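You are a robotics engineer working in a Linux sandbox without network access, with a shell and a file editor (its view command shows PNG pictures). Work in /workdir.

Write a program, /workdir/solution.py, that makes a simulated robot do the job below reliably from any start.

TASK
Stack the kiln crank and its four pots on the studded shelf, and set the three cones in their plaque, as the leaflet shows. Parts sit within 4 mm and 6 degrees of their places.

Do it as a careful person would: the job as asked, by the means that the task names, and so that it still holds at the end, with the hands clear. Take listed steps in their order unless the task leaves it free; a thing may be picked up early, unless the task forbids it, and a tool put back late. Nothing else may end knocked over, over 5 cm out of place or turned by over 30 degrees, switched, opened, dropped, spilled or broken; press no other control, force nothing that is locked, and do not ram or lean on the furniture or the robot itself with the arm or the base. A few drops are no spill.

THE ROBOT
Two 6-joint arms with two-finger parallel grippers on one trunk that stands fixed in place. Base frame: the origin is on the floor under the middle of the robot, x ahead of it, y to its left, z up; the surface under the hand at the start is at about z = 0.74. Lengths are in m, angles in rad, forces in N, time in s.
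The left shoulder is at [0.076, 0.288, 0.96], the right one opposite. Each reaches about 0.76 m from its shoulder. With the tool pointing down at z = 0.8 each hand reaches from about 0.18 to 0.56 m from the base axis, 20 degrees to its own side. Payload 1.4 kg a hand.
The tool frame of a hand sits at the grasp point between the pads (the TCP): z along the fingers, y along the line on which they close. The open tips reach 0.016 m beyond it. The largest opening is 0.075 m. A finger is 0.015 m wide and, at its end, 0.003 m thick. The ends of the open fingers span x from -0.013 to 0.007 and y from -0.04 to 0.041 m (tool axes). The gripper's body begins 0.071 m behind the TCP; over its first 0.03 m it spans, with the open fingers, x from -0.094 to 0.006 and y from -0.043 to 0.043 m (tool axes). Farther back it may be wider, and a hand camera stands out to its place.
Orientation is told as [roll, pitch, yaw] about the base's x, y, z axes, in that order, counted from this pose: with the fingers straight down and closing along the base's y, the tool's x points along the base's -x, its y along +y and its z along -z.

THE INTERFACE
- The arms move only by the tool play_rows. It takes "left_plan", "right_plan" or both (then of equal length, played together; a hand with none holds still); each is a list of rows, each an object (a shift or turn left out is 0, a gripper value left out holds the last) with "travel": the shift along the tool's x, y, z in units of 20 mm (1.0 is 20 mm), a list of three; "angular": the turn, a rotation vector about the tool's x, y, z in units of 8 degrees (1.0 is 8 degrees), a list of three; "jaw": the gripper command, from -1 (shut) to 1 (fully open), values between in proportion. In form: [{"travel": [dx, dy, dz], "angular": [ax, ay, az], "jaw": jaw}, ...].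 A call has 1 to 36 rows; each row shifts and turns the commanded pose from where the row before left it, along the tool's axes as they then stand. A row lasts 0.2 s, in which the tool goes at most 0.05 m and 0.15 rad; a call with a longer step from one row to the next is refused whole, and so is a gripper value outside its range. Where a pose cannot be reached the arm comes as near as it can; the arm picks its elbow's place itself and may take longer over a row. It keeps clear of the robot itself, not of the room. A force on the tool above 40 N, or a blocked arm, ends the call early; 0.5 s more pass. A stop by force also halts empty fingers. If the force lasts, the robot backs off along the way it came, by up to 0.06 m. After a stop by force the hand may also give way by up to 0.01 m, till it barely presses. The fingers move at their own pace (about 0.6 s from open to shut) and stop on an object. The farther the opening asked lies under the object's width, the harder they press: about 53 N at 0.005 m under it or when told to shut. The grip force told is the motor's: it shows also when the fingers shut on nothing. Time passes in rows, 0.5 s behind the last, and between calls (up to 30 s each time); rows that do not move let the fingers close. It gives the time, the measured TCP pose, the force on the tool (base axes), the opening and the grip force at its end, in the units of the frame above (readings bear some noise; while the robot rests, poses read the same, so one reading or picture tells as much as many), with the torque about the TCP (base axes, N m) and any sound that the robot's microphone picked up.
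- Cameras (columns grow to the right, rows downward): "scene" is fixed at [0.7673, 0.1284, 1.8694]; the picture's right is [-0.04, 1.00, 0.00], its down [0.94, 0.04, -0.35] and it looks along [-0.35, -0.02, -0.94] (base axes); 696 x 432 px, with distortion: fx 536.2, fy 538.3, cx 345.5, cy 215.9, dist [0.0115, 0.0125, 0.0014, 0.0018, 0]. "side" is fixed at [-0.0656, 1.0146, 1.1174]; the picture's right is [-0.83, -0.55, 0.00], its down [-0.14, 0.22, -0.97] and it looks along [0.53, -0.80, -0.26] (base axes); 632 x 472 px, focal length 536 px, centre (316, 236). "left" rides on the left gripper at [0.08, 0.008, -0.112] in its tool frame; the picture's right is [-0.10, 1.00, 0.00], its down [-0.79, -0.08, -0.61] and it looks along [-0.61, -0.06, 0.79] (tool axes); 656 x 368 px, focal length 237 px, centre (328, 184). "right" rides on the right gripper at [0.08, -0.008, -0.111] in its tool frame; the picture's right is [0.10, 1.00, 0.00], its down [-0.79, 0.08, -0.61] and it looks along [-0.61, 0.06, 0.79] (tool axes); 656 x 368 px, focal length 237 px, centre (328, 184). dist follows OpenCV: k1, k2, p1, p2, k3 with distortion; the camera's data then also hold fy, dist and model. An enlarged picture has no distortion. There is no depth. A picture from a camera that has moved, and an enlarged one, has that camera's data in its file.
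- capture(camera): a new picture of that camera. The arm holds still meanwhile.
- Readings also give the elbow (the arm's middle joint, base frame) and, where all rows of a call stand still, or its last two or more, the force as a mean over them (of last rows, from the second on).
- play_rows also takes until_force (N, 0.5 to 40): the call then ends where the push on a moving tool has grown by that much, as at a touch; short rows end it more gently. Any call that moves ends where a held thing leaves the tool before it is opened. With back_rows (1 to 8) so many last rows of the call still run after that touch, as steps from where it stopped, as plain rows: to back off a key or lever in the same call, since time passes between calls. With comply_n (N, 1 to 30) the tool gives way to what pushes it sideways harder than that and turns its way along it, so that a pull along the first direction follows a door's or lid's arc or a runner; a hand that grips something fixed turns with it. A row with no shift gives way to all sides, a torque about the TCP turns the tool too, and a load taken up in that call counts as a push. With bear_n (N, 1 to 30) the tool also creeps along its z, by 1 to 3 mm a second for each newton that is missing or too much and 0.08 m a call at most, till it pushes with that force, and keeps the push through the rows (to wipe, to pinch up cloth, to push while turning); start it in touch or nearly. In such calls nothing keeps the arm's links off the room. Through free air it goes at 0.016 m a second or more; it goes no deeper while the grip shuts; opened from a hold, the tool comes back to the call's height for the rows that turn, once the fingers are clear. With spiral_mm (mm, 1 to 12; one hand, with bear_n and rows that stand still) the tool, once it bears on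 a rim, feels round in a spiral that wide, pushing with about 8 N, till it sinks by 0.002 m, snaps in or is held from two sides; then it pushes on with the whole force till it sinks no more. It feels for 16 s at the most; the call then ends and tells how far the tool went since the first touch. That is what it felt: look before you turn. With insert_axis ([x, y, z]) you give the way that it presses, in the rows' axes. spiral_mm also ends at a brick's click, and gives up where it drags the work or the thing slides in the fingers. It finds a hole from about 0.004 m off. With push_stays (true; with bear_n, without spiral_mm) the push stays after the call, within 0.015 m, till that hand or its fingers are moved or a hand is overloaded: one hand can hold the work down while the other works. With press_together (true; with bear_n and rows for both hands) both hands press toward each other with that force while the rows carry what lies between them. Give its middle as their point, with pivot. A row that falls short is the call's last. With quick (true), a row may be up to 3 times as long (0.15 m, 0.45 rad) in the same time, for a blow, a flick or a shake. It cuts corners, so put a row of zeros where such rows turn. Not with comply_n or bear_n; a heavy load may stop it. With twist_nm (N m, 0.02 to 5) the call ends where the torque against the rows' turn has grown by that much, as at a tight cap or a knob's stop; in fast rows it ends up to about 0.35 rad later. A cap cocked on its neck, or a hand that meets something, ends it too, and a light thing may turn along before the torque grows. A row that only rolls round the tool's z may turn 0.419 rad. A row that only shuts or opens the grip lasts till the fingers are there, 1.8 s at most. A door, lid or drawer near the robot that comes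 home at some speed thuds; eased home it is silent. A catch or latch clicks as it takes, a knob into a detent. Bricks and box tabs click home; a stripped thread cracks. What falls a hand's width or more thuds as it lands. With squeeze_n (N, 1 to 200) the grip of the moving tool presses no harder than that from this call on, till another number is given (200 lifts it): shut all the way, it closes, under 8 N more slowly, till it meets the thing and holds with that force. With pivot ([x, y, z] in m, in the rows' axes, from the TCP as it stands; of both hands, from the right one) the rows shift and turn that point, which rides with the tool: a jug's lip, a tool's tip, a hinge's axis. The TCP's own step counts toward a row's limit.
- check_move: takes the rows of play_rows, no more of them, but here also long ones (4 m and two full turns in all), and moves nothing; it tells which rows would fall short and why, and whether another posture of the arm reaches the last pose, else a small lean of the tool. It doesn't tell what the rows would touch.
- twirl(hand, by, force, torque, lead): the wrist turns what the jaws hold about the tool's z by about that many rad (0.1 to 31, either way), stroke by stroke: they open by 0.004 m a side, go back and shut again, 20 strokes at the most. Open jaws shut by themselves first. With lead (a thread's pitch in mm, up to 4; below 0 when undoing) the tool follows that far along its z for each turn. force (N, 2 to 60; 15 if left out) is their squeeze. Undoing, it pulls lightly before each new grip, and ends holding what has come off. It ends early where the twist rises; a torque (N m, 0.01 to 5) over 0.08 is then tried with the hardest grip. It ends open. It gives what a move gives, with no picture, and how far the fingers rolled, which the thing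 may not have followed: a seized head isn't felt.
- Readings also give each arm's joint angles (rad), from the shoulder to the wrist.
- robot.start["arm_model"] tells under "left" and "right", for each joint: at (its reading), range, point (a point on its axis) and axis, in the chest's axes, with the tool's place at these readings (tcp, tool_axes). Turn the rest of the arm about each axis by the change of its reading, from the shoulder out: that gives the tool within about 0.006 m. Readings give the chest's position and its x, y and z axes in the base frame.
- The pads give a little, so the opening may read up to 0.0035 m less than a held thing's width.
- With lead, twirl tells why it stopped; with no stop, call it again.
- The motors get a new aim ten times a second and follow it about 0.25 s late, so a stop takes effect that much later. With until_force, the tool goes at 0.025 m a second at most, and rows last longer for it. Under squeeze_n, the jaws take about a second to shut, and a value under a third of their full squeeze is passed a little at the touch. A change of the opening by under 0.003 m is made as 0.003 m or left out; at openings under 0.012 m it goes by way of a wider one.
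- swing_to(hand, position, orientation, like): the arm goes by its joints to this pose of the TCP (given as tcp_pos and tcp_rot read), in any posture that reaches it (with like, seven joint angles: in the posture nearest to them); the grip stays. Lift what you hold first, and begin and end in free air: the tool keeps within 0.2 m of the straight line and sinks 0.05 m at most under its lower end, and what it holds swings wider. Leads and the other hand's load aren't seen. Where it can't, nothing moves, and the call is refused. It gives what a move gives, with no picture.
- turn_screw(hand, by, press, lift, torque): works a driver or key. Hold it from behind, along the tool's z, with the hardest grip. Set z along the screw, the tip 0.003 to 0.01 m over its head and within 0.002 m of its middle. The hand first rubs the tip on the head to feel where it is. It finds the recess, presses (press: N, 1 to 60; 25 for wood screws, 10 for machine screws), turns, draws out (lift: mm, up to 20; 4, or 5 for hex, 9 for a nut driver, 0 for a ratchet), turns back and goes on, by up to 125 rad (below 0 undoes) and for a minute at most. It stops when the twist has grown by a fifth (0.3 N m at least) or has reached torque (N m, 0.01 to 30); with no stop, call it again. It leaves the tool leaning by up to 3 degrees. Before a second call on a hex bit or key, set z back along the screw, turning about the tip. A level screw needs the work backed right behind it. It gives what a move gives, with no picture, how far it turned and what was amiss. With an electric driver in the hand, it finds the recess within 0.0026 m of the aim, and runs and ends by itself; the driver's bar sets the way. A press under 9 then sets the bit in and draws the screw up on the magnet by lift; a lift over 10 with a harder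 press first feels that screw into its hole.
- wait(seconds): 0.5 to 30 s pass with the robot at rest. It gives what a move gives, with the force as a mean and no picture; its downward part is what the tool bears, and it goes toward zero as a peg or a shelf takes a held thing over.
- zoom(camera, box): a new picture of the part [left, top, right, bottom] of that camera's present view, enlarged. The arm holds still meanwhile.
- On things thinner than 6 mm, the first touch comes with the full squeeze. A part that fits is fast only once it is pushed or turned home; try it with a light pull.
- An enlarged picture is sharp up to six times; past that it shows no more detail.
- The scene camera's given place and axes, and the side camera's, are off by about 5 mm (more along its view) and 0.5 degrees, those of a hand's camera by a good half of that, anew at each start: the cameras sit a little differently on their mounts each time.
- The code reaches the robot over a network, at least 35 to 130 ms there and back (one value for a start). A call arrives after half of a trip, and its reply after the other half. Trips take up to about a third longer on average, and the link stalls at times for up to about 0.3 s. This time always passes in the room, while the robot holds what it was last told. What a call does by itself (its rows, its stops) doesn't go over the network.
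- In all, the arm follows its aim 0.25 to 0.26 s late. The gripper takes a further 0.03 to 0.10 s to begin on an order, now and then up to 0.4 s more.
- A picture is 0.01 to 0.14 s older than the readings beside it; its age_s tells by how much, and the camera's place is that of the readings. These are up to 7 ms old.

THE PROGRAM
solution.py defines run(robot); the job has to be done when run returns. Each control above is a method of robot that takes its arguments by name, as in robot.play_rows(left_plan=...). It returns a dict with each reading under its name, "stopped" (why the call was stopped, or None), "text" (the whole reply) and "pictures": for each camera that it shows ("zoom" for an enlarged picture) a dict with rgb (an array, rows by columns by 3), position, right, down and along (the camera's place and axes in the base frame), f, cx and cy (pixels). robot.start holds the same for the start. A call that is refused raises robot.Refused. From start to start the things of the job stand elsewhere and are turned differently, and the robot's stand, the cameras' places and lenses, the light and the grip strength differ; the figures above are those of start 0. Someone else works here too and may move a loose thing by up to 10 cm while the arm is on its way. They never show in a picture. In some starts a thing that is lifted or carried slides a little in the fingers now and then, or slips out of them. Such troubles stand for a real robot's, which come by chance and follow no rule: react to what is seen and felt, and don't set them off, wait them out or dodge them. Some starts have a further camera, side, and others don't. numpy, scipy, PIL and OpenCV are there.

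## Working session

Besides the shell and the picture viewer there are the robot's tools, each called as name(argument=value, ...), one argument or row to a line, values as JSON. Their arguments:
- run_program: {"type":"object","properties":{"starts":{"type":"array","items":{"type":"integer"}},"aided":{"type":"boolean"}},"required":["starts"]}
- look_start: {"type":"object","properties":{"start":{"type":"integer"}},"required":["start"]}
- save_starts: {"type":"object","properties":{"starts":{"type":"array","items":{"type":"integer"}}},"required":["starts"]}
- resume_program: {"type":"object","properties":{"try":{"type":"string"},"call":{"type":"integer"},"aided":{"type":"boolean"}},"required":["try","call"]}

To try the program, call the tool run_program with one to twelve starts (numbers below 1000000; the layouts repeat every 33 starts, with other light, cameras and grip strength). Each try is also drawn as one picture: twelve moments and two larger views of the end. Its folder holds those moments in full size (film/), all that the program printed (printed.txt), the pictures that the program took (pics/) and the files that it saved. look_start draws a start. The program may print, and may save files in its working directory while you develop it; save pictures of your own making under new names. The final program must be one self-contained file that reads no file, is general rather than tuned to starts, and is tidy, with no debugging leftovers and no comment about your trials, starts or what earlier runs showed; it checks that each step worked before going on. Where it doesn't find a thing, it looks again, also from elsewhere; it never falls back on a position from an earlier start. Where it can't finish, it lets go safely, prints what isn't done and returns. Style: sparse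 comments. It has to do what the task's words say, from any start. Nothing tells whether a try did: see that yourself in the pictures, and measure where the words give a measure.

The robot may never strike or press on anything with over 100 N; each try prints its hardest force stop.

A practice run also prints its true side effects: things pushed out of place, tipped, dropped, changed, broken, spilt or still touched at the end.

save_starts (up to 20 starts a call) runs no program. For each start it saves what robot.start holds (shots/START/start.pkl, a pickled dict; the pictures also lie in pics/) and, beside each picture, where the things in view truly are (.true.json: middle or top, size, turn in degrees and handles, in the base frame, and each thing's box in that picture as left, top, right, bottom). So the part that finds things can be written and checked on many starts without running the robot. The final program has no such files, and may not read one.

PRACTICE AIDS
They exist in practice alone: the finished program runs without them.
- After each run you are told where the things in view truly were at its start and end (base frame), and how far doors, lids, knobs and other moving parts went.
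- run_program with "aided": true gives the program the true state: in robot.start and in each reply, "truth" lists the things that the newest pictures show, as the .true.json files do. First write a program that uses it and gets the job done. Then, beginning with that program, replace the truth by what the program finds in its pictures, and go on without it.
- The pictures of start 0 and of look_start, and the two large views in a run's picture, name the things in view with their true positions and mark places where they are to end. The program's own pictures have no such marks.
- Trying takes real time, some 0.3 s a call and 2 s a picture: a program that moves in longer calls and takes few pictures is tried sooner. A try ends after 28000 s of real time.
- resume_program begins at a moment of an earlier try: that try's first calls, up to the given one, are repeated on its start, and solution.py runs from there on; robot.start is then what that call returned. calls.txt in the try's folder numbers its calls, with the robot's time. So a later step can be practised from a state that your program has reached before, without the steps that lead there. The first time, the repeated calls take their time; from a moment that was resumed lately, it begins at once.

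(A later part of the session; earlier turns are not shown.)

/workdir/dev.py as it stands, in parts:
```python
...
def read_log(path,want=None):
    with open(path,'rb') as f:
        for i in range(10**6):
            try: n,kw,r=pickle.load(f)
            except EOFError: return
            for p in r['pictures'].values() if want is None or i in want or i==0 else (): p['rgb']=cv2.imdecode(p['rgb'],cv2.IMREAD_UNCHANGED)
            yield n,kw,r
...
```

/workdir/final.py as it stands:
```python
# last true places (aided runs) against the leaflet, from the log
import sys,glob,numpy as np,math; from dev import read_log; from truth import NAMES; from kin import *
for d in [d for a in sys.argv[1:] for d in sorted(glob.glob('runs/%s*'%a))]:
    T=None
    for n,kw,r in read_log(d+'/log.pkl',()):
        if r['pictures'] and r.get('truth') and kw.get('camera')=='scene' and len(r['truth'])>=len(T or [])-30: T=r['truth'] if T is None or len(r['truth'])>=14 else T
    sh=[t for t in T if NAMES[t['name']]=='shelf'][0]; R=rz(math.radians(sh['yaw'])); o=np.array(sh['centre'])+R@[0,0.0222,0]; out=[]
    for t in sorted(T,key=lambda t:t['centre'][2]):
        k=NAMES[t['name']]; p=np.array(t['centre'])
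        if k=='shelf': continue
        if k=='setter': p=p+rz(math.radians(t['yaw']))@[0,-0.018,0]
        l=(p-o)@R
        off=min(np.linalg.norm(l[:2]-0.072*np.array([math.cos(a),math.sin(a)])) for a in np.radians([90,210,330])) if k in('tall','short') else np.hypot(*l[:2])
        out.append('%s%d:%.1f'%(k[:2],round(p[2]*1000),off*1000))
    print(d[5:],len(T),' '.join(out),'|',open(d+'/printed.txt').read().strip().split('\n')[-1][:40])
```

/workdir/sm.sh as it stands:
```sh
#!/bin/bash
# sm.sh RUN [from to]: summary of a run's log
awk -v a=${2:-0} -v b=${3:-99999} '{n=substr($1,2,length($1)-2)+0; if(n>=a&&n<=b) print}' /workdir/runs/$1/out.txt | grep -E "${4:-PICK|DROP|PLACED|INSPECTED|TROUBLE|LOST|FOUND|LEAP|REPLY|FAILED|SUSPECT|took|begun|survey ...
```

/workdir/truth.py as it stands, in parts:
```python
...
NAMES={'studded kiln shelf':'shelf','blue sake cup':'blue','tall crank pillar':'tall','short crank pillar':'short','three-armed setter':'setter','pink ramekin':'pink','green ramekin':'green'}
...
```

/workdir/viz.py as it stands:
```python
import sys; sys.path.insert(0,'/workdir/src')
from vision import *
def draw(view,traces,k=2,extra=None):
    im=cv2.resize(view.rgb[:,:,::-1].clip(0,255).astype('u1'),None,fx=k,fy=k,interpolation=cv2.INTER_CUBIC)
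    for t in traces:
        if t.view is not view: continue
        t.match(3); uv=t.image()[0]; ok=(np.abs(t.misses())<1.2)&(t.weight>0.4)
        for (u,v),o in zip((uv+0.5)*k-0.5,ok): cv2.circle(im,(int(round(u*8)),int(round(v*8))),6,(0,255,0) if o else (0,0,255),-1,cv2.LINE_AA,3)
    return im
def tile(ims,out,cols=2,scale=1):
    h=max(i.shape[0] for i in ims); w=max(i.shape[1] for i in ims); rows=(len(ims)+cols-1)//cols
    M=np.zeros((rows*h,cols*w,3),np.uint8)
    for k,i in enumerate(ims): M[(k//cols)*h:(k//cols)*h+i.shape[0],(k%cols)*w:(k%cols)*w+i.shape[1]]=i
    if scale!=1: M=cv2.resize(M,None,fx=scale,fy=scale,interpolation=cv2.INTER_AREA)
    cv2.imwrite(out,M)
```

run_program(
  starts=[11,12,14,15,16,17,18,20,21,22],
  aided=true,
)

```text
start 11: the program ran to its end; ended at 1151 s after 754 calls; force stops 0; side effects: none; picture: runs/024_start11/film.png
truly, at the start (base frame, m): studded kiln shelf middle [0.547, 0.203, 0.752], turned -89.0 degrees; blue sake cup middle [0.603, -0.165, 0.768], turned 59.0 degrees; tall crank pillar middle [0.516, -0.185, 0.785], turned -164.0 degrees; tall crank pillar middle [0.56, -0.261, 0.785], turned 38.0 degrees; tall crank pillar middle [0.464, 0.056, 0.785], turned 12.0 degrees; three-armed setter middle [0.398, 0.412, 0.746], turned -90.0 degrees; pink ramekin middle [0.51, -0.102, 0.755], turned 173.0 degrees; short crank pillar middle [0.522, 0.042, 0.77], turned -136.0 degrees; short crank pillar middle [0.592, 0.052, 0.77], turned -9.0 degrees; short crank pillar middle [0.342, 0.137, 0.77], turned 60.0 degrees; three-armed setter middle [0.579, 0.447, 0.746], turned 162.0 degrees; green ramekin middle [0.375, -0.133, 0.755], turned 173.0 degrees; short crank pillar middle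 [0.58, -0.022, 0.77], turned 173.0 degrees; short crank pillar middle [0.501, -0.038, 0.77], turned -171.0 degrees; short crank pillar middle [0.632, -0.258, 0.77], turned -115.0 degrees; three-armed setter middle [0.338, 0.614, 0.746], turned 42.0 degrees
truly, at the end (base frame, m): studded kiln shelf middle [0.547, 0.203, 0.752], turned -89.0 degrees; blue sake cup middle [0.57, 0.203, 0.784], turned 91.0 degrees; tall crank pillar middle [0.532, 0.265, 0.801], turned -117.0 degrees; tall crank pillar middle [0.534, 0.14, 0.801], turned 70.0 degrees; tall crank pillar middle [0.641, 0.205, 0.801], turned 44.0 degrees; three-armed setter middle [0.588, 0.204, 0.936], turned -88.0 degrees; pink ramekin middle [0.569, 0.203, 0.853], turned -139.0 degrees; short crank pillar middle [0.534, 0.14, 0.868], turned -118.0 degrees; short crank pillar middle [0.535, 0.139, 0.92], turned -6.0 degrees; short crank pillar middle [0.641, 0.205, 0.868], turned 94.0 degrees; three-armed setter middle [0.56, 0.188, 0.884], turned 151.0 degrees; green ramekin middle [0.569, 0.204, 0.905], turned -155.0 degrees; short crank pillar middle [0.642, 0.205, 0.92], turned -154.0 degrees; short crank pillar middle [0.532, 0.265, 0.868], turned -152.0 degrees; short crank pillar middle [0.532, 0.265, 0.92], turned -38.0 degrees; three-armed setter middle [0.587, 0.203, 0.832], turned -89.0 degrees
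Done.

start 12: the program ran to its end; ended at 1305 s after 813 calls; force stops 0; side effects: none; picture: runs/024_start12/film.png
truly, at the start (base frame, m): studded kiln shelf middle [0.509, 0.147, 0.752], turned -89.0 degrees; blue sake cup middle [0.526, -0.061, 0.768], turned -20.0 degrees; tall crank pillar middle [0.459, -0.332, 0.785], turned -52.0 degrees; tall crank pillar middle [0.621, -0.263, 0.785], turned -64.0 degrees; tall crank pillar middle [0.366, -0.153, 0.785], turned -120.0 degrees; three-armed setter middle [0.405, 0.351, 0.746], turned -90.0 degrees; pink ramekin middle [0.615, -0.087, 0.755], turned 61.0 degrees; short crank pillar middle [0.318, 0.046, 0.77], turned -90.0 degrees; short crank pillar middle [0.44, -0.005, 0.77], turned 29.0 degrees; short crank pillar middle [0.38, -0.309, 0.77], turned -1.0 degrees; three-armed setter middle [0.573, 0.35, 0.746], turned -89.0 degrees; green ramekin middle [0.437, -0.224, 0.755], turned -100.0 degrees; short crank pillar middle [0.319, -0.106, 0.77], turned 101.0 degrees; short crank pillar middle [0.529, -0.253, 0.77], turned 112.0 degrees; short crank pillar middle [0.434, -0.069, 0.77], turned -39.0 degrees; three-armed setter middle [0.45, 0.531, 0.746], turned -69.0 degrees
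truly, at the end (base frame, m): studded kiln shelf middle [0.509, 0.147, 0.752], turned -89.0 degrees; blue sake cup middle [0.532, 0.149, 0.784], turned 11.0 degrees; tall crank pillar middle [0.494, 0.21, 0.801], turned -6.0 degrees; tall crank pillar middle [0.496, 0.086, 0.801], turned -10.0 degrees; tall crank pillar middle [0.604, 0.15, 0.801], turned -74.0 degrees; three-armed setter middle [0.522, 0.131, 0.884], turned 151.0 degrees; pink ramekin middle [0.532, 0.149, 0.853], turned 92.0 degrees; short crank pillar middle [0.603, 0.149, 0.868], turned -59.0 degrees; short crank pillar middle [0.497, 0.085, 0.868], turned 44.0 degrees; short crank pillar middle [0.603, 0.15, 0.92], turned 60.0 degrees; three-armed setter middle [0.549, 0.149, 0.936], turned -87.0 degrees; green ramekin middle [0.531, 0.147, 0.905], turned -98.0 degrees; short crank pillar middle [0.494, 0.21, 0.868], turned 147.0 degrees; short crank pillar middle [0.493, 0.209, 0.92], turned 158.0 degrees; short crank pillar middle [0.497, 0.085, 0.92], turned -38.0 degrees; three-armed setter middle [0.523, 0.132, 0.832], turned 151.0 degrees
Done.

start 14: the program ran to its end; ended at 1790 s after 1049 calls; force stops 0; side effects: crank cone teal is still touched; picture: runs/024_start14/film.png
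truly, at the start (base frame, m): studded kiln shelf middle [0.527, 0.206, 0.752], turned -88.0 degrees; blue sake cup middle [0.529, -0.151, 0.768], turned 69.0 degrees; tall crank pillar middle [0.481, 0.063, 0.785], turned 166.0 degrees; tall crank pillar middle [0.618, -0.029, 0.785], turned -123.0 degrees; tall crank pillar middle [0.556, -0.05, 0.785], turned -118.0 degrees; three-armed setter middle [0.384, 0.407, 0.746], turned 88.0 degrees; pink ramekin middle [0.456, -0.271, 0.755], turned -180.0 degrees; short crank pillar middle [0.59, 0.05, 0.77], turned 165.0 degrees; short crank pillar middle [0.438, -0.209, 0.77], turned -115.0 degrees; short crank pillar middle [0.349, 0.001, 0.77], turned -45.0 degrees; three-armed setter middle [0.562, 0.406, 0.746], turned -87.0 degrees; green ramekin middle [0.539, -0.268, 0.755], turned 136.0 degrees; short crank pillar middle [0.358, 0.103, 0.77], turned -36.0 degrees; short crank pillar middle [0.319, 0.054, 0.77], turned 56.0 degrees; short crank pillar middle [0.493, -0.025, 0.77], turned 54.0 degrees; three-armed setter middle [0.409, 0.613, 0.746], turned 179.0 degrees
truly, at the end (base frame, m): studded kiln shelf middle [0.527, 0.206, 0.752], turned -88.0 degrees; blue sake cup middle [0.55, 0.206, 0.784], turned 70.0 degrees; tall crank pillar middle [0.62, 0.209, 0.801], turned -177.0 degrees; tall crank pillar middle [0.511, 0.268, 0.801], turned -91.0 degrees; tall crank pillar middle [0.515, 0.144, 0.801], turned -87.0 degrees; three-armed setter middle [0.539, 0.222, 0.832], turned 32.0 degrees; pink ramekin middle [0.548, 0.206, 0.853], turned -72.0 degrees; short crank pillar middle [0.622, 0.209, 0.92], turned -178.0 degrees; short crank pillar middle [0.512, 0.268, 0.92], turned -83.0 degrees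; short crank pillar middle [0.515, 0.144, 0.868], turned 2.0 degrees; three-armed setter middle [0.567, 0.208, 0.884], turned -88.0 degrees; green ramekin middle [0.548, 0.208, 0.905], turned -146.0 degrees; short crank pillar middle [0.621, 0.209, 0.868], turned -5.0 degrees; short crank pillar middle [0.512, 0.268, 0.868], turned 102.0 degrees; short crank pillar middle [0.515, 0.145, 0.92], turned 57.0 degrees; three-armed setter middle [0.541, 0.191, 0.936], turned 152.0 degrees
Setback: the red is not where it was
Setback: the red is not where it was
Setback: the red is not where it was
Setback: the red does not go home
Setback: the red does not go home
Setback: the red has slid in the fingers
Setback: the red has shifted
Setback: the red has shifted
Setback: the teal has shifted
Setback: the teal does not go home
Setback: the teal does not go home
Setback: the stack has come apart
Setback: there is no place for the teal
Setback: there is no place for the teal
Setback: there is no place for the teal
Setback: there is no place for the teal
Setback: there is no place for the teal
dev abort

start 15: the program ran to its end; ended at 1281 s after 731 calls; force stops 0; side effects: none; picture: runs/024_start15/film.png
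truly, at the start (base frame, m): studded kiln shelf middle [0.526, 0.111, 0.752], turned -90.0 degrees; blue sake cup middle [0.617, -0.275, 0.768], turned -86.0 degrees; tall crank pillar middle [0.438, -0.069, 0.785], turned -3.0 degrees; tall crank pillar middle [0.42, -0.223, 0.785], turned -119.0 degrees; tall crank pillar middle [0.488, -0.393, 0.785], turned 113.0 degrees; three-armed setter middle [0.382, 0.32, 0.746], turned -180.0 degrees; pink ramekin middle [0.625, -0.361, 0.755], turned -116.0 degrees; short crank pillar middle [0.329, 0.146, 0.77], turned -173.0 degrees; short crank pillar middle [0.627, -0.038, 0.77], turned 63.0 degrees; short crank pillar middle [0.346, -0.188, 0.77], turned 47.0 degrees; three-armed setter middle [0.563, 0.321, 0.746], turned -81.0 degrees; green ramekin middle [0.442, -0.305, 0.755], turned -78.0 degrees; short crank pillar middle [0.63, -0.195, 0.77], turned 120.0 degrees; short crank pillar middle [0.332, -0.289, 0.77], turned -157.0 degrees; short crank pillar middle [0.525, -0.119, 0.77], turned -170.0 degrees; three-armed setter middle [0.409, 0.531, 0.746], turned -23.0 degrees
truly, at the end (base frame, m): studded kiln shelf middle [0.526, 0.111, 0.752], turned -90.0 degrees; blue sake cup middle [0.549, 0.112, 0.784], turned -41.0 degrees; tall crank pillar middle [0.621, 0.111, 0.801], turned 28.0 degrees; tall crank pillar middle [0.511, 0.049, 0.801], turned -89.0 degrees; tall crank pillar middle [0.512, 0.173, 0.801], turned 173.0 degrees; three-armed setter middle [0.539, 0.094, 0.884], turned 150.0 degrees; pink ramekin middle [0.548, 0.112, 0.853], turned -87.0 degrees; short crank pillar middle [0.62, 0.111, 0.868], turned -158.0 degrees; short crank pillar middle [0.512, 0.174, 0.92], turned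 78.0 degrees; short crank pillar middle [0.512, 0.048, 0.868], turned 48.0 degrees; three-armed setter middle [0.565, 0.113, 0.936], turned -90.0 degrees; green ramekin middle [0.548, 0.112, 0.905], turned -48.0 degrees; short crank pillar middle [0.512, 0.049, 0.92], turned 150.0 degrees; short crank pillar middle [0.62, 0.112, 0.92], turned -112.0 degrees; short crank pillar middle [0.512, 0.174, 0.868], turned -140.0 degrees; three-armed setter middle [0.565, 0.11, 0.832], turned -90.0 degrees
Done.

start 16: the program ran to its end; ended at 2411 s after 1110 calls; force stops 0; side effects: none; picture: runs/024_start16/film.png
truly, at the start (base frame, m): studded kiln shelf middle [0.539, 0.159, 0.752], turned -86.0 degrees; blue sake cup middle [0.592, -0.324, 0.768], turned -123.0 degrees; tall crank pillar middle [0.527, 0.021, 0.785], turned 6.0 degrees; tall crank pillar middle [0.305, -0.072, 0.785], turned 27.0 degrees; tall crank pillar middle [0.473, -0.138, 0.785], turned 172.0 degrees; three-armed setter middle [0.412, 0.365, 0.746], turned -89.0 degrees; pink ramekin middle [0.445, -0.324, 0.755], turned -88.0 degrees; short crank pillar middle [0.568, -0.059, 0.77], turned 37.0 degrees; short crank pillar middle [0.474, -0.072, 0.77], turned 68.0 degrees; short crank pillar middle [0.379, -0.298, 0.77], turned 119.0 degrees; three-armed setter middle [0.568, 0.363, 0.746], turned -92.0 degrees; green ramekin middle [0.457, -0.215, 0.755], turned 21.0 degrees; short crank pillar middle [0.608, -0.119, 0.77], turned -34.0 degrees; short crank pillar middle [0.327, -0.259, 0.77], turned -175.0 degrees; short crank pillar middle [0.334, 0.081, 0.77], turned 103.0 degrees; three-armed setter middle [0.428, 0.565, 0.746], turned 154.0 degrees
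truly, at the end (base frame, m): studded kiln shelf middle [0.539, 0.159, 0.752], turned -86.0 degrees; blue sake cup middle [0.56, 0.16, 0.784], turned -104.0 degrees; tall crank pillar middle [0.633, 0.165, 0.801], turned -21.0 degrees; tall crank pillar middle [0.529, 0.096, 0.801], turned 85.0 degrees; tall crank pillar middle [0.52, 0.219, 0.801], turned -161.0 degrees; three-armed setter middle [0.553, 0.143, 0.884], turned 153.0 degrees; pink ramekin middle [0.562, 0.161, 0.853], turned -99.0 degrees; short crank pillar middle [0.529, 0.096, 0.868], turned 56.0 degrees; short crank pillar middle [0.545, 0.196, 0.786], turned 41.0 degrees; short crank pillar middle [0.521, 0.219, 0.868], turned 153.0 degrees; three-armed setter middle [0.675, 0.049, 0.761], turned -56.0 degrees; green ramekin middle [0.563, 0.16, 0.905], turned 99.0 degrees; short crank pillar middle [0.633, 0.165, 0.868], turned 150.0 degrees; short crank pillar middle [0.602, 0.102, 0.768], turned 167.0 degrees; short crank pillar middle [0.589, -0.018, 0.753], turned -175.0 degrees; three-armed setter middle [0.551, 0.175, 0.832], turned 34.0 degrees
Setback: the setter is not where it was
Setback: the short is not where it was
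Setback: the short is not where it was
Setback: the short is not where it was
Setback: the fingers closed to 0.000 m on the setter
Setback: the setter is not where it was
Setback: the setter is not where it was
Setback: the setter is not where it was
Setback: no arm can bring a short part to its place
Setback: no arm can bring a short part to its place
Setback: no arm can bring a short part to its place
Setback: no arm can bring a short part to its place
Setback: no arm can bring a short part to its place
Setback: no arm can bring a short part to its place
Setback: no arm can bring a short part to its place
Setback: no arm can bring a short part to its place
Setback: no arm can bring a short part to its place
dev abort

start 17: the program ran to its end; ended at 1269 s after 732 calls; force stops 0; side effects: none; picture: runs/024_start17/film.png
truly, at the start (base frame, m): studded kiln shelf middle [0.475, 0.05, 0.752], turned -90.0 degrees; blue sake cup middle [0.585, -0.343, 0.768], turned -87.0 degrees; tall crank pillar middle [0.492, -0.445, 0.785], turned 132.0 degrees; tall crank pillar middle [0.301, -0.374, 0.785], turned 61.0 degrees; tall crank pillar middle [0.548, -0.093, 0.785], turned 148.0 degrees; three-armed setter middle [0.352, 0.262, 0.746], turned -80.0 degrees; pink ramekin middle [0.495, -0.335, 0.755], turned -90.0 degrees; short crank pillar middle [0.517, -0.205, 0.77], turned 39.0 degrees; short crank pillar middle [0.497, -0.267, 0.77], turned -144.0 degrees; short crank pillar middle [0.298, -0.419, 0.77], turned 178.0 degrees; three-armed setter middle [0.533, 0.294, 0.746], turned -81.0 degrees; green ramekin middle [0.398, -0.351, 0.755], turned -79.0 degrees; short crank pillar middle [0.486, -0.105, 0.77], turned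 -176.0 degrees; short crank pillar middle [0.285, -0.121, 0.77], turned 54.0 degrees; short crank pillar middle [0.587, -0.187, 0.77], turned 54.0 degrees; three-armed setter middle [0.355, 0.487, 0.746], turned 14.0 degrees
truly, at the end (base frame, m): studded kiln shelf middle [0.475, 0.05, 0.752], turned -90.0 degrees; blue sake cup middle [0.498, 0.05, 0.784], turned -57.0 degrees; tall crank pillar middle [0.461, 0.112, 0.801], turned -168.0 degrees; tall crank pillar middle [0.461, -0.012, 0.801], turned 152.0 degrees; tall crank pillar middle [0.57, 0.051, 0.801], turned 178.0 degrees; three-armed setter middle [0.516, 0.05, 0.884], turned -90.0 degrees; pink ramekin middle [0.499, 0.051, 0.853], turned -90.0 degrees; short crank pillar middle [0.462, 0.112, 0.92], turned 39.0 degrees; short crank pillar middle [0.461, -0.012, 0.868], turned -100.0 degrees; short crank pillar middle [0.462, -0.012, 0.92], turned -77.0 degrees; three-armed setter middle [0.516, 0.049, 0.936], turned -90.0 degrees; green ramekin middle [0.498, 0.051, 0.905], turned -19.0 degrees; short crank pillar middle [0.57, 0.05, 0.92], turned -180.0 degrees; short crank pillar middle [0.57, 0.051, 0.868], turned 99.0 degrees; short crank pillar middle [0.462, 0.112, 0.868], turned 84.0 degrees; three-armed setter middle [0.515, 0.049, 0.832], turned -90.0 degrees
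Setback: the purple has shifted
Setback: the purple has shifted
Done.

start 18: the program ran to its end; ended at 1100 s after 734 calls; force stops 0; side effects: none; picture: runs/024_start18/film.png
truly, at the start (base frame, m): studded kiln shelf middle [0.593, 0.257, 0.752], turned -91.0 degrees; blue sake cup middle [0.677, -0.142, 0.768], turned -123.0 degrees; tall crank pillar middle [0.453, -0.025, 0.785], turned -76.0 degrees; tall crank pillar middle [0.434, -0.087, 0.785], turned 175.0 degrees; tall crank pillar middle [0.537, 0.059, 0.785], turned 13.0 degrees; three-armed setter middle [0.443, 0.46, 0.746], turned -95.0 degrees; pink ramekin middle [0.575, -0.122, 0.755], turned -2.0 degrees; short crank pillar middle [0.599, 0.017, 0.77], turned -32.0 degrees; short crank pillar middle [0.535, 0.114, 0.77], turned 47.0 degrees; short crank pillar middle [0.486, -0.101, 0.77], turned -168.0 degrees; three-armed setter middle [0.617, 0.477, 0.746], turned -92.0 degrees; green ramekin middle [0.568, -0.199, 0.755], turned -88.0 degrees; short crank pillar middle [0.41, -0.18, 0.77], turned -134.0 degrees; short crank pillar middle [0.367, -0.064, 0.77], turned 11.0 degrees; short crank pillar middle [0.542, 0.008, 0.77], turned -69.0 degrees; three-armed setter middle [0.469, 0.67, 0.746], turned -75.0 degrees
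truly, at the end (base frame, m): studded kiln shelf middle [0.593, 0.257, 0.752], turned -91.0 degrees; blue sake cup middle [0.617, 0.257, 0.784], turned -95.0 degrees; tall crank pillar middle [0.687, 0.256, 0.801], turned -32.0 degrees; tall crank pillar middle [0.58, 0.32, 0.801], turned -142.0 degrees; tall crank pillar middle [0.577, 0.196, 0.801], turned 27.0 degrees; three-armed setter middle [0.633, 0.257, 0.936], turned -91.0 degrees; pink ramekin middle [0.616, 0.257, 0.853], turned -49.0 degrees; short crank pillar middle [0.578, 0.195, 0.92], turned 26.0 degrees; short crank pillar middle [0.58, 0.32, 0.868], turned 45.0 degrees; short crank pillar middle [0.578, 0.196, 0.868], turned -109.0 degrees; three-armed setter middle [0.632, 0.257, 0.832], turned -90.0 degrees; green ramekin middle [0.615, 0.257, 0.905], turned -15.0 degrees; short crank pillar middle [0.688, 0.256, 0.92], turned -75.0 degrees; short crank pillar middle [0.688, 0.256, 0.868], turned 55.0 degrees; short crank pillar middle [0.58, 0.32, 0.92], turned -25.0 degrees; three-armed setter middle [0.633, 0.257, 0.884], turned -91.0 degrees
Done.

start 20: the program ran to its end; ended at 1162 s after 729 calls; force stops 0; side effects: none; picture: runs/024_start20/film.png
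truly, at the start (base frame, m): studded kiln shelf middle [0.484, 0.171, 0.752], turned -95.0 degrees; blue sake cup middle [0.551, -0.18, 0.768], turned -101.0 degrees; tall crank pillar middle [0.585, -0.109, 0.785], turned 174.0 degrees; tall crank pillar middle [0.524, -0.117, 0.785], turned -1.0 degrees; tall crank pillar middle [0.443, 0.002, 0.785], turned -121.0 degrees; three-armed setter middle [0.355, 0.417, 0.746], turned 101.0 degrees; pink ramekin middle [0.291, -0.231, 0.755], turned -124.0 degrees; short crank pillar middle [0.522, -0.024, 0.77], turned 90.0 degrees; short crank pillar middle [0.462, -0.099, 0.77], turned 174.0 degrees; short crank pillar middle [0.299, 0.128, 0.77], turned -32.0 degrees; three-armed setter middle [0.528, 0.416, 0.746], turned -89.0 degrees; green ramekin middle [0.51, -0.29, 0.755], turned -104.0 degrees; short crank pillar middle [0.59, 0.019, 0.77], turned -164.0 degrees; short crank pillar middle [0.289, 0.076, 0.77], turned -177.0 degrees; short crank pillar middle [0.594, -0.3, 0.77], turned -16.0 degrees; three-armed setter middle [0.443, 0.607, 0.746], turned 176.0 degrees
truly, at the end (base frame, m): studded kiln shelf middle [0.484, 0.171, 0.752], turned -95.0 degrees; blue sake cup middle [0.506, 0.169, 0.784], turned -106.0 degrees; tall crank pillar middle [0.464, 0.111, 0.801], turned -148.0 degrees; tall crank pillar middle [0.475, 0.234, 0.801], turned 38.0 degrees; tall crank pillar middle [0.577, 0.162, 0.801], turned -111.0 degrees; three-armed setter middle [0.499, 0.185, 0.832], turned 25.0 degrees; pink ramekin middle [0.507, 0.169, 0.853], turned -84.0 degrees; short crank pillar middle [0.577, 0.162, 0.868], turned 115.0 degrees; short crank pillar middle [0.578, 0.163, 0.92], turned -116.0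 degrees; short crank pillar middle [0.465, 0.11, 0.868], turned -7.0 degrees; three-armed setter middle [0.525, 0.168, 0.936], turned -95.0 degrees; green ramekin middle [0.507, 0.169, 0.905], turned -64.0 degrees; short crank pillar middle [0.476, 0.235, 0.92], turned 176.0 degrees; short crank pillar middle [0.476, 0.234, 0.868], turned -122.0 degrees; short crank pillar middle [0.465, 0.11, 0.92], turned 25.0 degrees; three-armed setter middle [0.498, 0.184, 0.884], turned 25.0 degrees
Setback: the left arm was stopped: stopped in row 4 (left hand): the held thing left the tool; the commanded pose is now the measured one
Done.

start 21: the program ran to its end; ended at 1353 s after 799 calls; force stops 0; side effects: none; picture: runs/024_start21/film.png
truly, at the start (base frame, m): studded kiln shelf middle [0.577, 0.142, 0.752], turned -86.0 degrees; blue sake cup middle [0.648, -0.236, 0.768], turned -75.0 degrees; tall crank pillar middle [0.684, -0.095, 0.785], turned -107.0 degrees; tall crank pillar middle [0.64, -0.098, 0.785], turned 4.0 degrees; tall crank pillar middle [0.658, -0.166, 0.785], turned -85.0 degrees; three-armed setter middle [0.459, 0.369, 0.746], turned -91.0 degrees; pink ramekin middle [0.527, -0.198, 0.755], turned 129.0 degrees; short crank pillar middle [0.671, -0.045, 0.77], turned -160.0 degrees; short crank pillar middle [0.699, -0.341, 0.77], turned -34.0 degrees; short crank pillar middle [0.535, -0.311, 0.77], turned 11.0 degrees; three-armed setter middle [0.617, 0.356, 0.746], turned -93.0 degrees; green ramekin middle [0.499, -0.099, 0.755], turned -3.0 degrees; short crank pillar middle [0.379, 0.205, 0.77], turned -152.0 degrees; short crank pillar middle [0.366, -0.196, 0.77], turned 58.0 degrees; short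 crank pillar middle [0.359, -0.003, 0.77], turned -119.0 degrees; three-armed setter middle [0.454, 0.566, 0.746], turned -18.0 degrees
truly, at the end (base frame, m): studded kiln shelf middle [0.577, 0.141, 0.752], turned -86.0 degrees; blue sake cup middle [0.6, 0.143, 0.784], turned -59.0 degrees; tall crank pillar middle [0.559, 0.203, 0.801], turned -104.0 degrees; tall crank pillar middle [0.671, 0.149, 0.801], turned 23.0 degrees; tall crank pillar middle [0.568, 0.077, 0.801], turned -51.0 degrees; three-armed setter middle [0.617, 0.145, 0.884], turned -86.0 degrees; pink ramekin middle [0.599, 0.143, 0.853], turned 148.0 degrees; short crank pillar middle [0.56, 0.203, 0.92], turned -96.0 degrees; short crank pillar middle [0.567, 0.078, 0.92], turned -1.0 degrees; short crank pillar middle [0.671, 0.148, 0.92], turned 74.0 degrees; three-armed setter middle [0.617, 0.144, 0.936], turned -87.0 degrees; green ramekin middle [0.6, 0.143, 0.905], turned 0.0 degrees; short crank pillar middle [0.56, 0.204, 0.868], turned -148.0 degrees; short crank pillar middle [0.671, 0.149, 0.868], turned 108.0 degrees; short crank pillar middle [0.568, 0.078, 0.868], turned -131.0 degrees; three-armed setter middle [0.617, 0.144, 0.832], turned -85.0 degrees
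Setback: the blue is not where it was
Done.

start 22: the program ran to its end; ended at 1163 s after 699 calls; force stops 0; side effects: none; picture: runs/024_start22/film.png
truly, at the start (base frame, m): studded kiln shelf middle [0.443, 0.088, 0.752], turned -87.0 degrees; blue sake cup middle [0.529, -0.319, 0.768], turned -80.0 degrees; tall crank pillar middle [0.238, -0.001, 0.785], turned 4.0 degrees; tall crank pillar middle [0.52, -0.08, 0.785], turned 85.0 degrees; tall crank pillar middle [0.289, 0.04, 0.785], turned 98.0 degrees; three-armed setter middle [0.3, 0.315, 0.746], turned 9.0 degrees; pink ramekin middle [0.443, -0.173, 0.755], turned -91.0 degrees; short crank pillar middle [0.41, -0.375, 0.77], turned -5.0 degrees; short crank pillar middle [0.218, 0.064, 0.77], turned 158.0 degrees; short crank pillar middle [0.466, -0.103, 0.77], turned 0.0 degrees; three-armed setter middle [0.482, 0.344, 0.746], turned -93.0 degrees; green ramekin middle [0.335, -0.238, 0.755], turned -104.0 degrees; short crank pillar middle [0.366, -0.062, 0.77], turned -99.0 degrees; short crank pillar middle [0.386, -0.314, 0.77], turned -125.0 degrees; short crank pillar middle [0.238, -0.316, 0.77], turned -120.0 degrees; three-armed setter middle [0.411, 0.522, 0.746], turned -93.0 degrees
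truly, at the end (base frame, m): studded kiln shelf middle [0.443, 0.088, 0.752], turned -87.0 degrees; blue sake cup middle [0.465, 0.089, 0.784], turned -27.0 degrees; tall crank pillar middle [0.426, 0.15, 0.801], turned 38.0 degrees; tall crank pillar middle [0.537, 0.092, 0.801], turned 103.0 degrees; tall crank pillar middle [0.432, 0.025, 0.801], turned 116.0 degrees; three-armed setter middle [0.456, 0.104, 0.936], turned 33.0 degrees; pink ramekin middle [0.465, 0.089, 0.853], turned -58.0 degrees; short crank pillar middle [0.538, 0.093, 0.92], turned 9.0 degrees; short crank pillar middle [0.433, 0.025, 0.92], turned -93.0 degrees; short crank pillar middle [0.538, 0.093, 0.868], turned 33.0 degrees; three-armed setter middle [0.458, 0.072, 0.884], turned 153.0 degrees; green ramekin middle [0.467, 0.088, 0.905], turned -85.0 degrees; short crank pillar middle [0.432, 0.025, 0.868], turned -98.0 degrees; short crank pillar middle [0.426, 0.149, 0.868], turned -94.0 degrees; short crank pillar middle [0.427, 0.15, 0.92], turned -26.0 degrees; three-armed setter middle [0.457, 0.072, 0.832], turned 153.0 degrees
Done.
```

```bash
cd /workdir; python final.py 024 | cut -c1-220; ./sm.sh 024_start16 440 640 "." | cut -c1-150 | awk 'NR<=5 || 1' | grep -n "PICK setter" | head; ./sm.sh 024_start16 0 9999 "PICK|PLACED|TROUBLE|LOST|FOUND" | sed -n 18,50p | cut -c1-130
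```

```text
024_start11 16 bl784:0.9 ta801:0.2 ta801:0.5 ta801:0.4 se832:0.7 pi853:0.4 sh868:0.5 sh868:0.4 sh868:0.2 se884:0.6 gr905:0.6 sh920:1.6 sh920:0.9 sh920:0.2 se936:0.8 | Done.
024_start12 16 bl784:1.8 ta801:0.9 ta801:1.6 ta801:1.6 se832:0.6 pi853:1.8 sh868:0.4 sh868:0.9 sh868:0.9 se884:0.8 gr905:0.4 sh920:1.4 sh920:1.1 sh920:0.9 se936:0.7 | Done.
024_start14 16 bl784:1.1 ta801:1.2 ta801:0.2 ta801:0.9 se832:0.6 pi853:1.4 sh868:0.9 sh868:0.3 sh868:1.0 se884:0.6 gr905:1.7 sh920:0.9 sh920:1.0 sh920:1.8 se936:0.3 | dev abort
024_start15 16 bl784:1.3 ta801:0.8 ta801:1.3 ta801:0.4 se832:1.6 pi853:1.0 sh868:0.2 sh868:0.7 sh868:0.7 se884:1.4 gr905:1.0 sh920:0.7 sh920:0.4 sh920:1.0 se936:2.3 | Done.
024_start16 16 sh753:128.4 se761:156.8 sh768:70.7 bl784:1.3 sh786:34.2 ta801:0.6 ta801:0.6 ta801:1.5 se832:0.5 pi853:1.0 sh868:0.6 sh868:1.2 sh868:0.6 se884:1.5 gr905:1.9 | dev abort
024_start17 16 bl784:0.8 ta801:0.4 ta801:0.4 ta801:1.3 se832:1.0 pi853:2.1 sh868:0.4 sh868:1.3 sh868:0.9 se884:0.8 gr905:1.3 sh920:0.9 sh920:0.9 sh920:0.8 se936:1.3 | Done.
024_start18 16 bl784:1.8 ta801:0.7 ta801:0.5 ta801:1.6 se832:1.3 pi853:0.9 sh868:0.5 sh868:1.1 sh868:1.0 se884:0.7 gr905:0.4 sh920:0.2 sh920:1.0 sh920:0.5 se936:0.7 | Done.
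024_start20 16 bl784:0.1 ta801:1.2 ta801:0.8 ta801:1.2 se832:0.6 pi853:0.9 sh868:1.2 sh868:0.2 sh868:0.4 se884:1.5 gr905:0.9 sh920:0.3 sh920:0.7 sh920:0.2 se936:1.1 | Done.
024_start21 16 bl784:1.0 ta801:0.8 ta801:1.4 ta801:0.9 se832:0.1 pi853:0.5 sh868:2.1 sh868:1.4 sh868:0.4 se884:1.2 gr905:1.0 sh920:1.4 sh920:0.6 sh920:0.4 se936:0.5 | Done.
024_start22 16 bl784:0.2 ta801:0.5 ta801:0.9 ta801:0.5 se832:1.1 pi853:0.2 sh868:0.9 sh868:0.5 sh868:0.5 se884:1.5 gr905:2.2 sh920:0.9 sh920:0.5 sh920:1.1 se936:0.7 | Done.
120:[589] PICK setter left [396.8 363.3 752. ] -> [563.2 158.5 878. ] tilt 28 pt [0. 44. 6.] cost 1.5+0.2
131:[602] PICK setter left [396.4 363.8 752. ] -> [563.1 158.3 878. ] tilt 41 pt [0. 44. 6.] cost 2.0+0.0
138:[618] PICK setter left [398.7 364.1 752. ] -> [563.4 158.8 878. ] tilt 46 pt [0. 44. 6.] cost 1.3+0.0
146:[634] PICK setter left [398.6 364.1 752. ] -> [563.3 158.8 878. ] tilt 50 pt [0. 44. 6.] cost 1.8+0.0
[294] PLACED short [-0.1 -0.1 0. ] vs shelf [62.1 -36.1 98. ] yaw 0.0 t=830
[294] PICK short left [474.5 -73.6 740. ] -> [523.2 218.1 838. ] tilt 35 pt [0. 0. 26.] cost 0.0+0.1
[322] PLACED short [-0.2 0.7 0. ] vs shelf [-62.6 -35.9 98. ] yaw 0.0 t=900
[322] PICK setter left [553. 361.7 740. ] -> [563.1 158.9 878. ] tilt 41 pt [0. 44. 6.] cost 0.0+0.0
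[354] TROUBLE the setter is not where it was
[366] LOST setter [563.4 158.1 878. ]
[367] FOUND setter [398.8 363.9 752. ] lean 0
[367] PICK pink left [562.7 145.7 838. ] -> [563. 158.2 838. ] tilt 28 pt [0. 0. 17.] cost 2.2+1.4
[371] TROUBLE the short is not where it was
[374] LOST short [522.9 219.1 838. ]
[374] LOST short [635.4 163.9 838. ]
[375] FOUND short [598.7 70.1 768.4] lean 90
[386] LOST short [521.7 97.9 838. ]
[387] FOUND short [547.4 193.8 756. ] lean 0
[394] FOUND short [611.9 -123. 752.4] lean 90
[394] PICK short right [611.9 -123. 752.4] -> [457. -159.5 752.1] tilt 138 pt [0. 0. 29.] cost 1.6+0.5
[413] TROUBLE the short is not where it was
[428] LOST short [608.7 -121.4 740. ]
[431] FOUND short [378.7 -306.4 752.4] lean 90
[447] TROUBLE the short is not where it was
[460] LOST short [469.5 -146.8 752.1]
[466] LOST short [378.6 -306.4 752.4]
[467] FOUND short [469.2 -149.6 740. ] lean 0
[468] FOUND short [588.9 9.8 752.4] lean 90
[468] PICK pink left [562.9 145.6 838. ] -> [563.1 158.2 838. ] tilt 35 pt [0. 0. 17.] cost 3.1+1.4
[495] PLACED pink [0. 1.5 0. ] vs shelf [-1. 0.8 98. ] yaw -0.0 t=1469
[497] PICK short left [469.2 -149.6 740. ] -> [634.9 162.9 838. ] tilt 46 pt [0. 0. 26.] cost 1.1+0.0
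[526] PLACED short [1. -0.4 0. ] vs shelf [0.9 73.3 98. ] yaw -0.0 t=1518
[526] PICK short right [569.3 -61.2 740. ] -> [531.2 93.9 838. ] tilt 50 pt [0. 0. 26.] cost 1.0+0.0
[557] PLACED short [-0.8 0.4 0. ] vs shelf [61. -36.3 98. ] yaw 0.0 t=1581
[557] PICK short left [379.3 -299.7 740. ] -> [522.9 217.4 838. ] tilt 54 pt [0. 0. 26.] cost 2.7+0.1
[589] PLACED short [1. 0.4 0. ] vs shelf [-61.3 -35.1 98. ] yaw -0.0 t=1651
[589] PICK setter left [396.8 363.3 752. ] -> [563.2 158.5 878. ] tilt 28 pt [0. 44. 6.] cost 1.5+0.2
```

```bash
cd /workdir && ./sm.sh 024_start14 600 9999 "PICK|PLACED|TROUBLE|LOST|FOUND|LEAP|SUSPECT" | head -70 | cut -c1-150
```

```text
[606] PLACED short [1.6 -0. 0. ] vs shelf [-62.2 -34.1 150. ] yaw 0.0 t=1680
[606] PICK setter left [407. 635.2 740. ] -> [549.2 211.7 930. ] tilt 41 pt [0. 44. 6.] cost 0.0+0.0
[637] PLACED setter [-0.5 -0.1 0. ] vs shelf [0. 0.5 190. ] yaw 0.0 t=1741
[639] PICK yellow left [340.4 -167.2 740. ] -> [548.4 211.6 942. ] tilt 35 pt [0. 0. 23.5] cost 0.0+0.3
[642] LEAP red [2.4 3.8 0. ] [0. 0. 11.5] 0.04->0.99/21
[669] PLACED yellow [0.7 0.6 0. ] vs shelf [-0.6 1. 202. ] yaw 0.0 t=1801
[678] PICK plaque left [324.2 194. 740. ] -> [445.9 208. 756. ] tilt 30 pt [-14. 0. 9.] cost 0.3+7.9
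[709] PLACED plaque [0.6 -1.2 0. ] vs shelf [1.1 -101.9 16. ] yaw -0.1 t=1920
[709] PICK red left [414.6 -47.3 745.1] -> [447.7 234.8 761.1] tilt 41 pt [0. -1.5 42. ] cost 0.5+0.2
[714] LEAP teal [2.3 -5.8 0. ] [0. 0. 16.8] 0.22->0.98/44
[714] LEAP purple [3.2 -5.1 0. ] [0. 0. 17.4] 0.05->0.87/50
[770] TROUBLE the red does not go home
[811] TROUBLE the red does not go home
[837] LEAP red [-3.7 2.2 -0.6] [3.5 5.9 -0.6] 0.69->0.82/178
[837] TROUBLE the red has slid in the fingers
[855] LEAP red [-0.1 -8. 0. ] [0. 0. 5.7] 0.57->0.64/72
[856] PLACED red [-28.9 -341.3 -21.1] vs shelf [313.7 -139.4 0. ] yaw 60.0 t=2393
[856] PICK red right [418.7 -106.5 740. ] -> [450.1 234.9 761.1] tilt 59 pt [0. -1.5 32. ] cost 3.1+0.4
[862] LEAP red [10.6 5.9 0. ] [0. 0. 5.4] 0.30->0.83/83
[863] TROUBLE the red has shifted
[865] PICK red right [428.2 -101.3 740. ] -> [450.1 234.9 761.1] tilt 59 pt [0. -1.5 42. ] cost 3.8+0.1
[867] LEAP teal [4. 3.5 0. ] [0. 0. 17.5] 0.40->0.90/57
[867] LEAP red [-1.8 -2.2 0. ] [0. 0. 179.2] 0.81->0.86/87
[867] LEAP red [-6.4 2.5 0. ] [0. 0. -5.] 0.86->0.97/92
[868] TROUBLE the red has shifted
[870] PICK red left [419.7 -100.9 740. ] -> [450.1 234.9 761.1] tilt 46 pt [0. -1.5 32. ] cost 3.8+0.5
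[889] look l [-0.5 0. -0.1 -1.2 -0.3 -0.3] 0.82/3024 red [2.8 -2.1 0.1 -25.1 11.7 -4.7] 0.96/135 SUSPECT [('teal', '0.13/37')] 6s
[892] look l [-0.1 -0.1 0. -0. -0. 0.1] 0.81/2908 red [2.9 -2.2 0.1 -24.5 11.1 -5.9] 0.96/143 SUSPECT [('teal', '0.14/37')] 6s
[903] look l [0.3 0.7 0.1 -0.7 -0.2 1. ] 0.78/3073 red [0. -0. 0. 0. 0. -19.4] 0.64/243 SUSPECT [('teal', '0.11/37')] 6s
[903] PLACED red [0.7 0.2 0. ] vs shelf [-26.9 -97.2 21.1] yaw -2.5 t=2530
[904] look l [0.2 0.2 0.1 -0.1 -0.1 0.6] 0.78/1250 SUSPECT [('teal', '0.13/37')] 3s
[916] PICK teal left [423.7 25.4 745.1] -> [450.9 206.6 761.1] tilt 41 pt [0. -1.5 42. ] cost 2.7+1.3
[919] LEAP teal [-3.7 0.2 0. ] [0. 0. 11.8] 0.78->0.90/53
[920] TROUBLE the teal has shifted
[922] PICK teal right [419.6 26.7 745.1] -> [450.6 206.2 761.1] tilt 65 pt [0. -1.5 42. ] cost 3.8+1.1
[938] LEAP teal [-2. -0.1 0.8] [0.1 3.5 -0.2] 0.61->0.77/221
[979] TROUBLE the teal does not go home
[1027] TROUBLE the teal does not go home
[1041] TROUBLE the stack has come apart
[1043] TROUBLE there is no place for the teal
[1045] TROUBLE there is no place for the teal
[1047] TROUBLE there is no place for the teal
[1048] TROUBLE there is no place for the teal
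[1049] TROUBLE there is no place for the teal
```

```bash
cd /workdir && ./sm.sh 024_start16 322 368 "." | cut -c1-190; sed -n 322,356p runs/024_start16/calls.txt | cut -c1-100 | tr '\n' ';'
```

```text
[322] look l [-0. 0.1 -0.2 -0. -0.6 -0.3] 0.81/2371 short [-1.1 -0. 0. 0. 0. 0. ] 0.77/484 5s
[322] PLACED short [-0.2 0.7 0. ] vs shelf [-62.6 -35.9 98. ] yaw 0.0 t=900
[322] PICK setter left [553. 361.7 740. ] -> [563.1 158.9 878. ] tilt 41 pt [0. 44. 6.] cost 0.0+0.0
[326] look l [0.9 -1.3 0.2 2.1 2. 1. ] 0.87/1802 setter [0.6 -1.1 0. 0. 0. -0.4] 0.96/947 6s
[327] shift miss [0.3 -0.7 0.2] [-0.2 -8.8 -3.5] F [-0.3 -0.8 0.8]
[327] settle [0.3 -0.7 0.2] in 0
[328] shift miss [-0.4 0.7 1.2] [2.4 3.9 4.4] F [2. 1. 1.9]
[330] look l [0.5 0.5 0.3 0. 1.5 0.9] 0.88/2025 setter [0.3 -0.8 0. 0. 0. -2.2] 0.92/1282 5s
[331] shift miss [0.4 -1.6 0.1] [3.4 -1.3 1.3] F [-0.5 -0.5 0.4]
[332] shift miss [-0.5 -2.6 -0.5] [-2.1 3.9 -2.2] F [0.9 0.4 0. ]
[333] shift miss [0.7 -0.7 0.6] [1.7 -1. -2.3] F [-1.6 -0.6 0.6]
[333] settle [0.7 -0.7 0.6] in 3
[334] grip 21.3 44.7
[335] shift miss [-0. 0.4 -0.7] [-3.1 7. -4.7] F [2. -0.8 -2. ]
[337] look l [-0.3 0. -0.7 0.6 0.4 -0.3] 0.74/1905 setter [1. 0.8 -0. -10.5 0.3 -23.5] 0.72/1250 5s
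[340] look l [-0.1 -1. -0. 1.4 0.2 -0.1] 0.79/2045 setter [1.2 0.5 -0.1 -5.8 2.4 -15.1] 0.74/1249 6s
[341] shift miss [0.4 0.6 -0.8] [-4.4 -3.4 0.9] F [2. -0.8 -1.4]
[343] look l [0.2 0.8 -0.2 1.3 0.7 0.6] 0.77/2168 setter [1.1 0.7 -0.1 -10.2 -0.3 -22.1] 0.75/1248 5s
[344] shift miss [-0.2 0.3 -0.6] [-2.2 4.4 -2. ] F [-0.1 -0.5 -1. ]
[344] settle [-0.3 0.3 -0.5] in 1
[345] shift miss [0.6 0.5 1.7] [-0.2 -6.5 -0.9] F [-5.7 1. -1.8]
[346] shift miss [0.5 -0.1 0.7] [-0.8 -1.2 0.4] F [1.6 0. -1.7]
[347] shift miss [1. -0.1 -2.1] [2.2 6.9 0.9] F [0.1 0.3 -0.4]
[348] shift miss [1.5 0.2 -2.2] [2.2 2.5 1.4] F [-2.1 0.1 0.7]
[348] release at [562. 159. 878.] force [-2.1 0.1 0.7]
[349] jump [1.5 0.1 -0.5]
[350] REPLY None ['heard:thud']
[350] shift miss [0.3 0.4 1.2] [1.7 -2.1 1.6] F [-5.8 1.2 -0.9]
[352] look FAILED left
[353] LEAP pink [-3.1 -11.9 0. ] [0. 0. 0.] 0.16->0.78/28
[353] LEAP short [-10.1 5.4 0. ] [0. 0. 0.] 0.05->0.51/37
[354] look l [0.5 -0. 0.9 0.1 -1.7 -0.4] 0.21/1131 setter [0. 0. 0. 0. 0. 0.] 0.16/903 SUSPECT [('setter', '0.16/903')] 15s
[354] TROUBLE the setter is not where it was
[356] shift miss [0.8 0.2 0.8] [-0.2 -1.8 0.2] F [-1.4 0. -1.1]
[357] look l [0. 0.2 0. 0.1 -0. 0.1] 0.24/82 SUSPECT [('setter', '0.20/64')] 3s
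[366] LOST setter [563.4 158.1 878. ]
[367] FOUND setter [398.8 363.9 752. ] lean 0
[367] PICK pink left [562.7 145.7 838. ] -> [563. 158.2 838. ] tilt 28 pt [0. 0. 17.] cost 2.2+1.4
322 503.2 s zoom;323 509.0 s play_rows;324 510.1 s play_rows;325 510.2 s capture;326 511.1 s zoom;327 513.0 s play_rows;328 514.1 s play_rows;329 514.2 s capture;330 515.1 s zoom;331 516.5 s play_rows;332 517.4 s play_rows;333 518.4 s play_rows;334 519.7 s play_rows;335 521.1 s play_rows;336 521.1 s capture;337 521.5 s zoom;338 528.0 s play_rows;339 528.1 s capture;340 528.6 s zoom;341 530.7 s play_rows;342 530.7 s capture;343 531.2 s zoom;344 533.2 s play_rows;345 534.6 s play_rows;346 535.5 s play_rows;347 537.1 s play_rows;348 538.0 s play_rows;349 539.0 s play_rows;350 540.5 s play_rows;351 540.5 s capture;352 542.8 s zoom;353 543.9 s capture;354 546.7 s zoom;355 550.2 s wait;356 553.7 s play_rows;
```

```bash
cd /workdir && cat pics.py | head -20; cat moves.py
```

```text
# pics.py RUN out cols scale n1 n2 ...: montage of the logged pictures of these calls
import sys,glob; from dev import read_log; import cv2,numpy as np
from viz import tile
run,out,cols,scale=sys.argv[1:5]; want=list(map(int,sys.argv[5:])); ims={}
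for i,(n,kw,r) in enumerate(read_log(glob.glob('runs/%s*/log.pkl'%run)[0],want)):
    if i in want and n!='start':
        for p in r['pictures'].values():
            im=np.ascontiguousarray(p['rgb'][:,:,2::-1]); cv2.putText(im,str(i),(4,18),0,0.6,(0,255,255),2); ims[i]=im
    if i>=max(want): break
tile([ims[i] for i in want if i in ims],out,int(cols),float(scale))
# moves.py RUN [a b] [kind]: when things truly changed place (from the truth beside pictures), other than big carries
import sys,numpy as np; from dev import read_log,run_dir; from truth import NAMES
run=sys.argv[1]; a,b=map(int,sys.argv[2:4]); kinds=sys.argv[4].split(',') if len(sys.argv)>4 else None; last={}
for i,(n,kw,r) in enumerate(read_log(run_dir(run)+'/log.pkl',())):
    if i>b: break
    T=r.get('truth') or []
    if not r['pictures']: continue
    for t in T:
        k=NAMES.get(t['name']); c=np.array(t['centre'])*1000
        if kinds and k not in kinds: continue
        L=last.setdefault(k,[]); d=[np.linalg.norm(c-x[0]) for x in L]
        if d and min(d)<1.5: L[int(np.argmin(d))][1]=i; continue
        if i>=a: print(i,k,c.round().tolist(),'yaw',t['yaw'],'nearest old',(L[int(np.argmin(d))][0].round().tolist(),'last seen',L[int(np.argmin(d))][1]) if d else '')
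        L.append([c,i])
```

```bash
cd /workdir && python pics.py 024_start16 tmp/m.png 2 1.0 330 337 342 343 351 352 && python - <<'EOF'
from dev import read_log; from truth import NAMES; import numpy as np
for i,(n,kw,r) in enumerate(read_log('runs/024_start16/log.pkl',())):
    if i in (322,330,343,351,357,366):
        print(i,[(NAMES[t['name']][:2],(np.array(t['centre'])*1000).round().astype(int).tolist(),t['yaw']) for t in r['truth'] if t['centre'][2]>0.82 or NAMES[t['name']]=='setter'])
    if i>366: break
EOF
```

```text
322 [('se', [412, 365, 746], -89.0), ('pi', [563, 160, 853], -99.0), ('sh', [520, 220, 868], 102.0), ('se', [568, 363, 746], -92.0), ('sh', [633, 166, 868], -126.0), ('sh', [529, 96, 868], 152.0), ('se', [550, 174, 832], 34.0)]
330 [('se', [412, 365, 746], -89.0), ('pi', [563, 160, 853], -99.0), ('sh', [520, 220, 868], 102.0), ('se', [568, 363, 746], -92.0), ('sh', [633, 166, 868], -126.0), ('sh', [529, 96, 868], 152.0), ('se', [550, 174, 832], 34.0)]
343 [('se', [412, 365, 746], -89.0), ('pi', [563, 160, 853], -99.0), ('sh', [520, 220, 868], 102.0), ('se', [578, 163, 913], -85.0), ('sh', [633, 166, 868], -126.0), ('sh', [529, 96, 868], 152.0), ('se', [550, 174, 832], 34.0)]
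351 [('se', [412, 365, 746], -89.0), ('pi', [560, 149, 856], -101.0), ('se', [641, 103, 808], -102.0), ('sh', [565, 67, 825], -3.0), ('se', [550, 174, 833], 33.0)]
357 [('se', [412, 365, 746], -89.0), ('pi', [561, 148, 853], -99.0), ('se', [675, 49, 761], -56.0), ('se', [550, 175, 832], 34.0)]
366 [('se', [412, 365, 746], -89.0), ('pi', [561, 148, 853], -99.0), ('se', [675, 49, 761], -56.0), ('se', [550, 175, 832], 34.0)]
```

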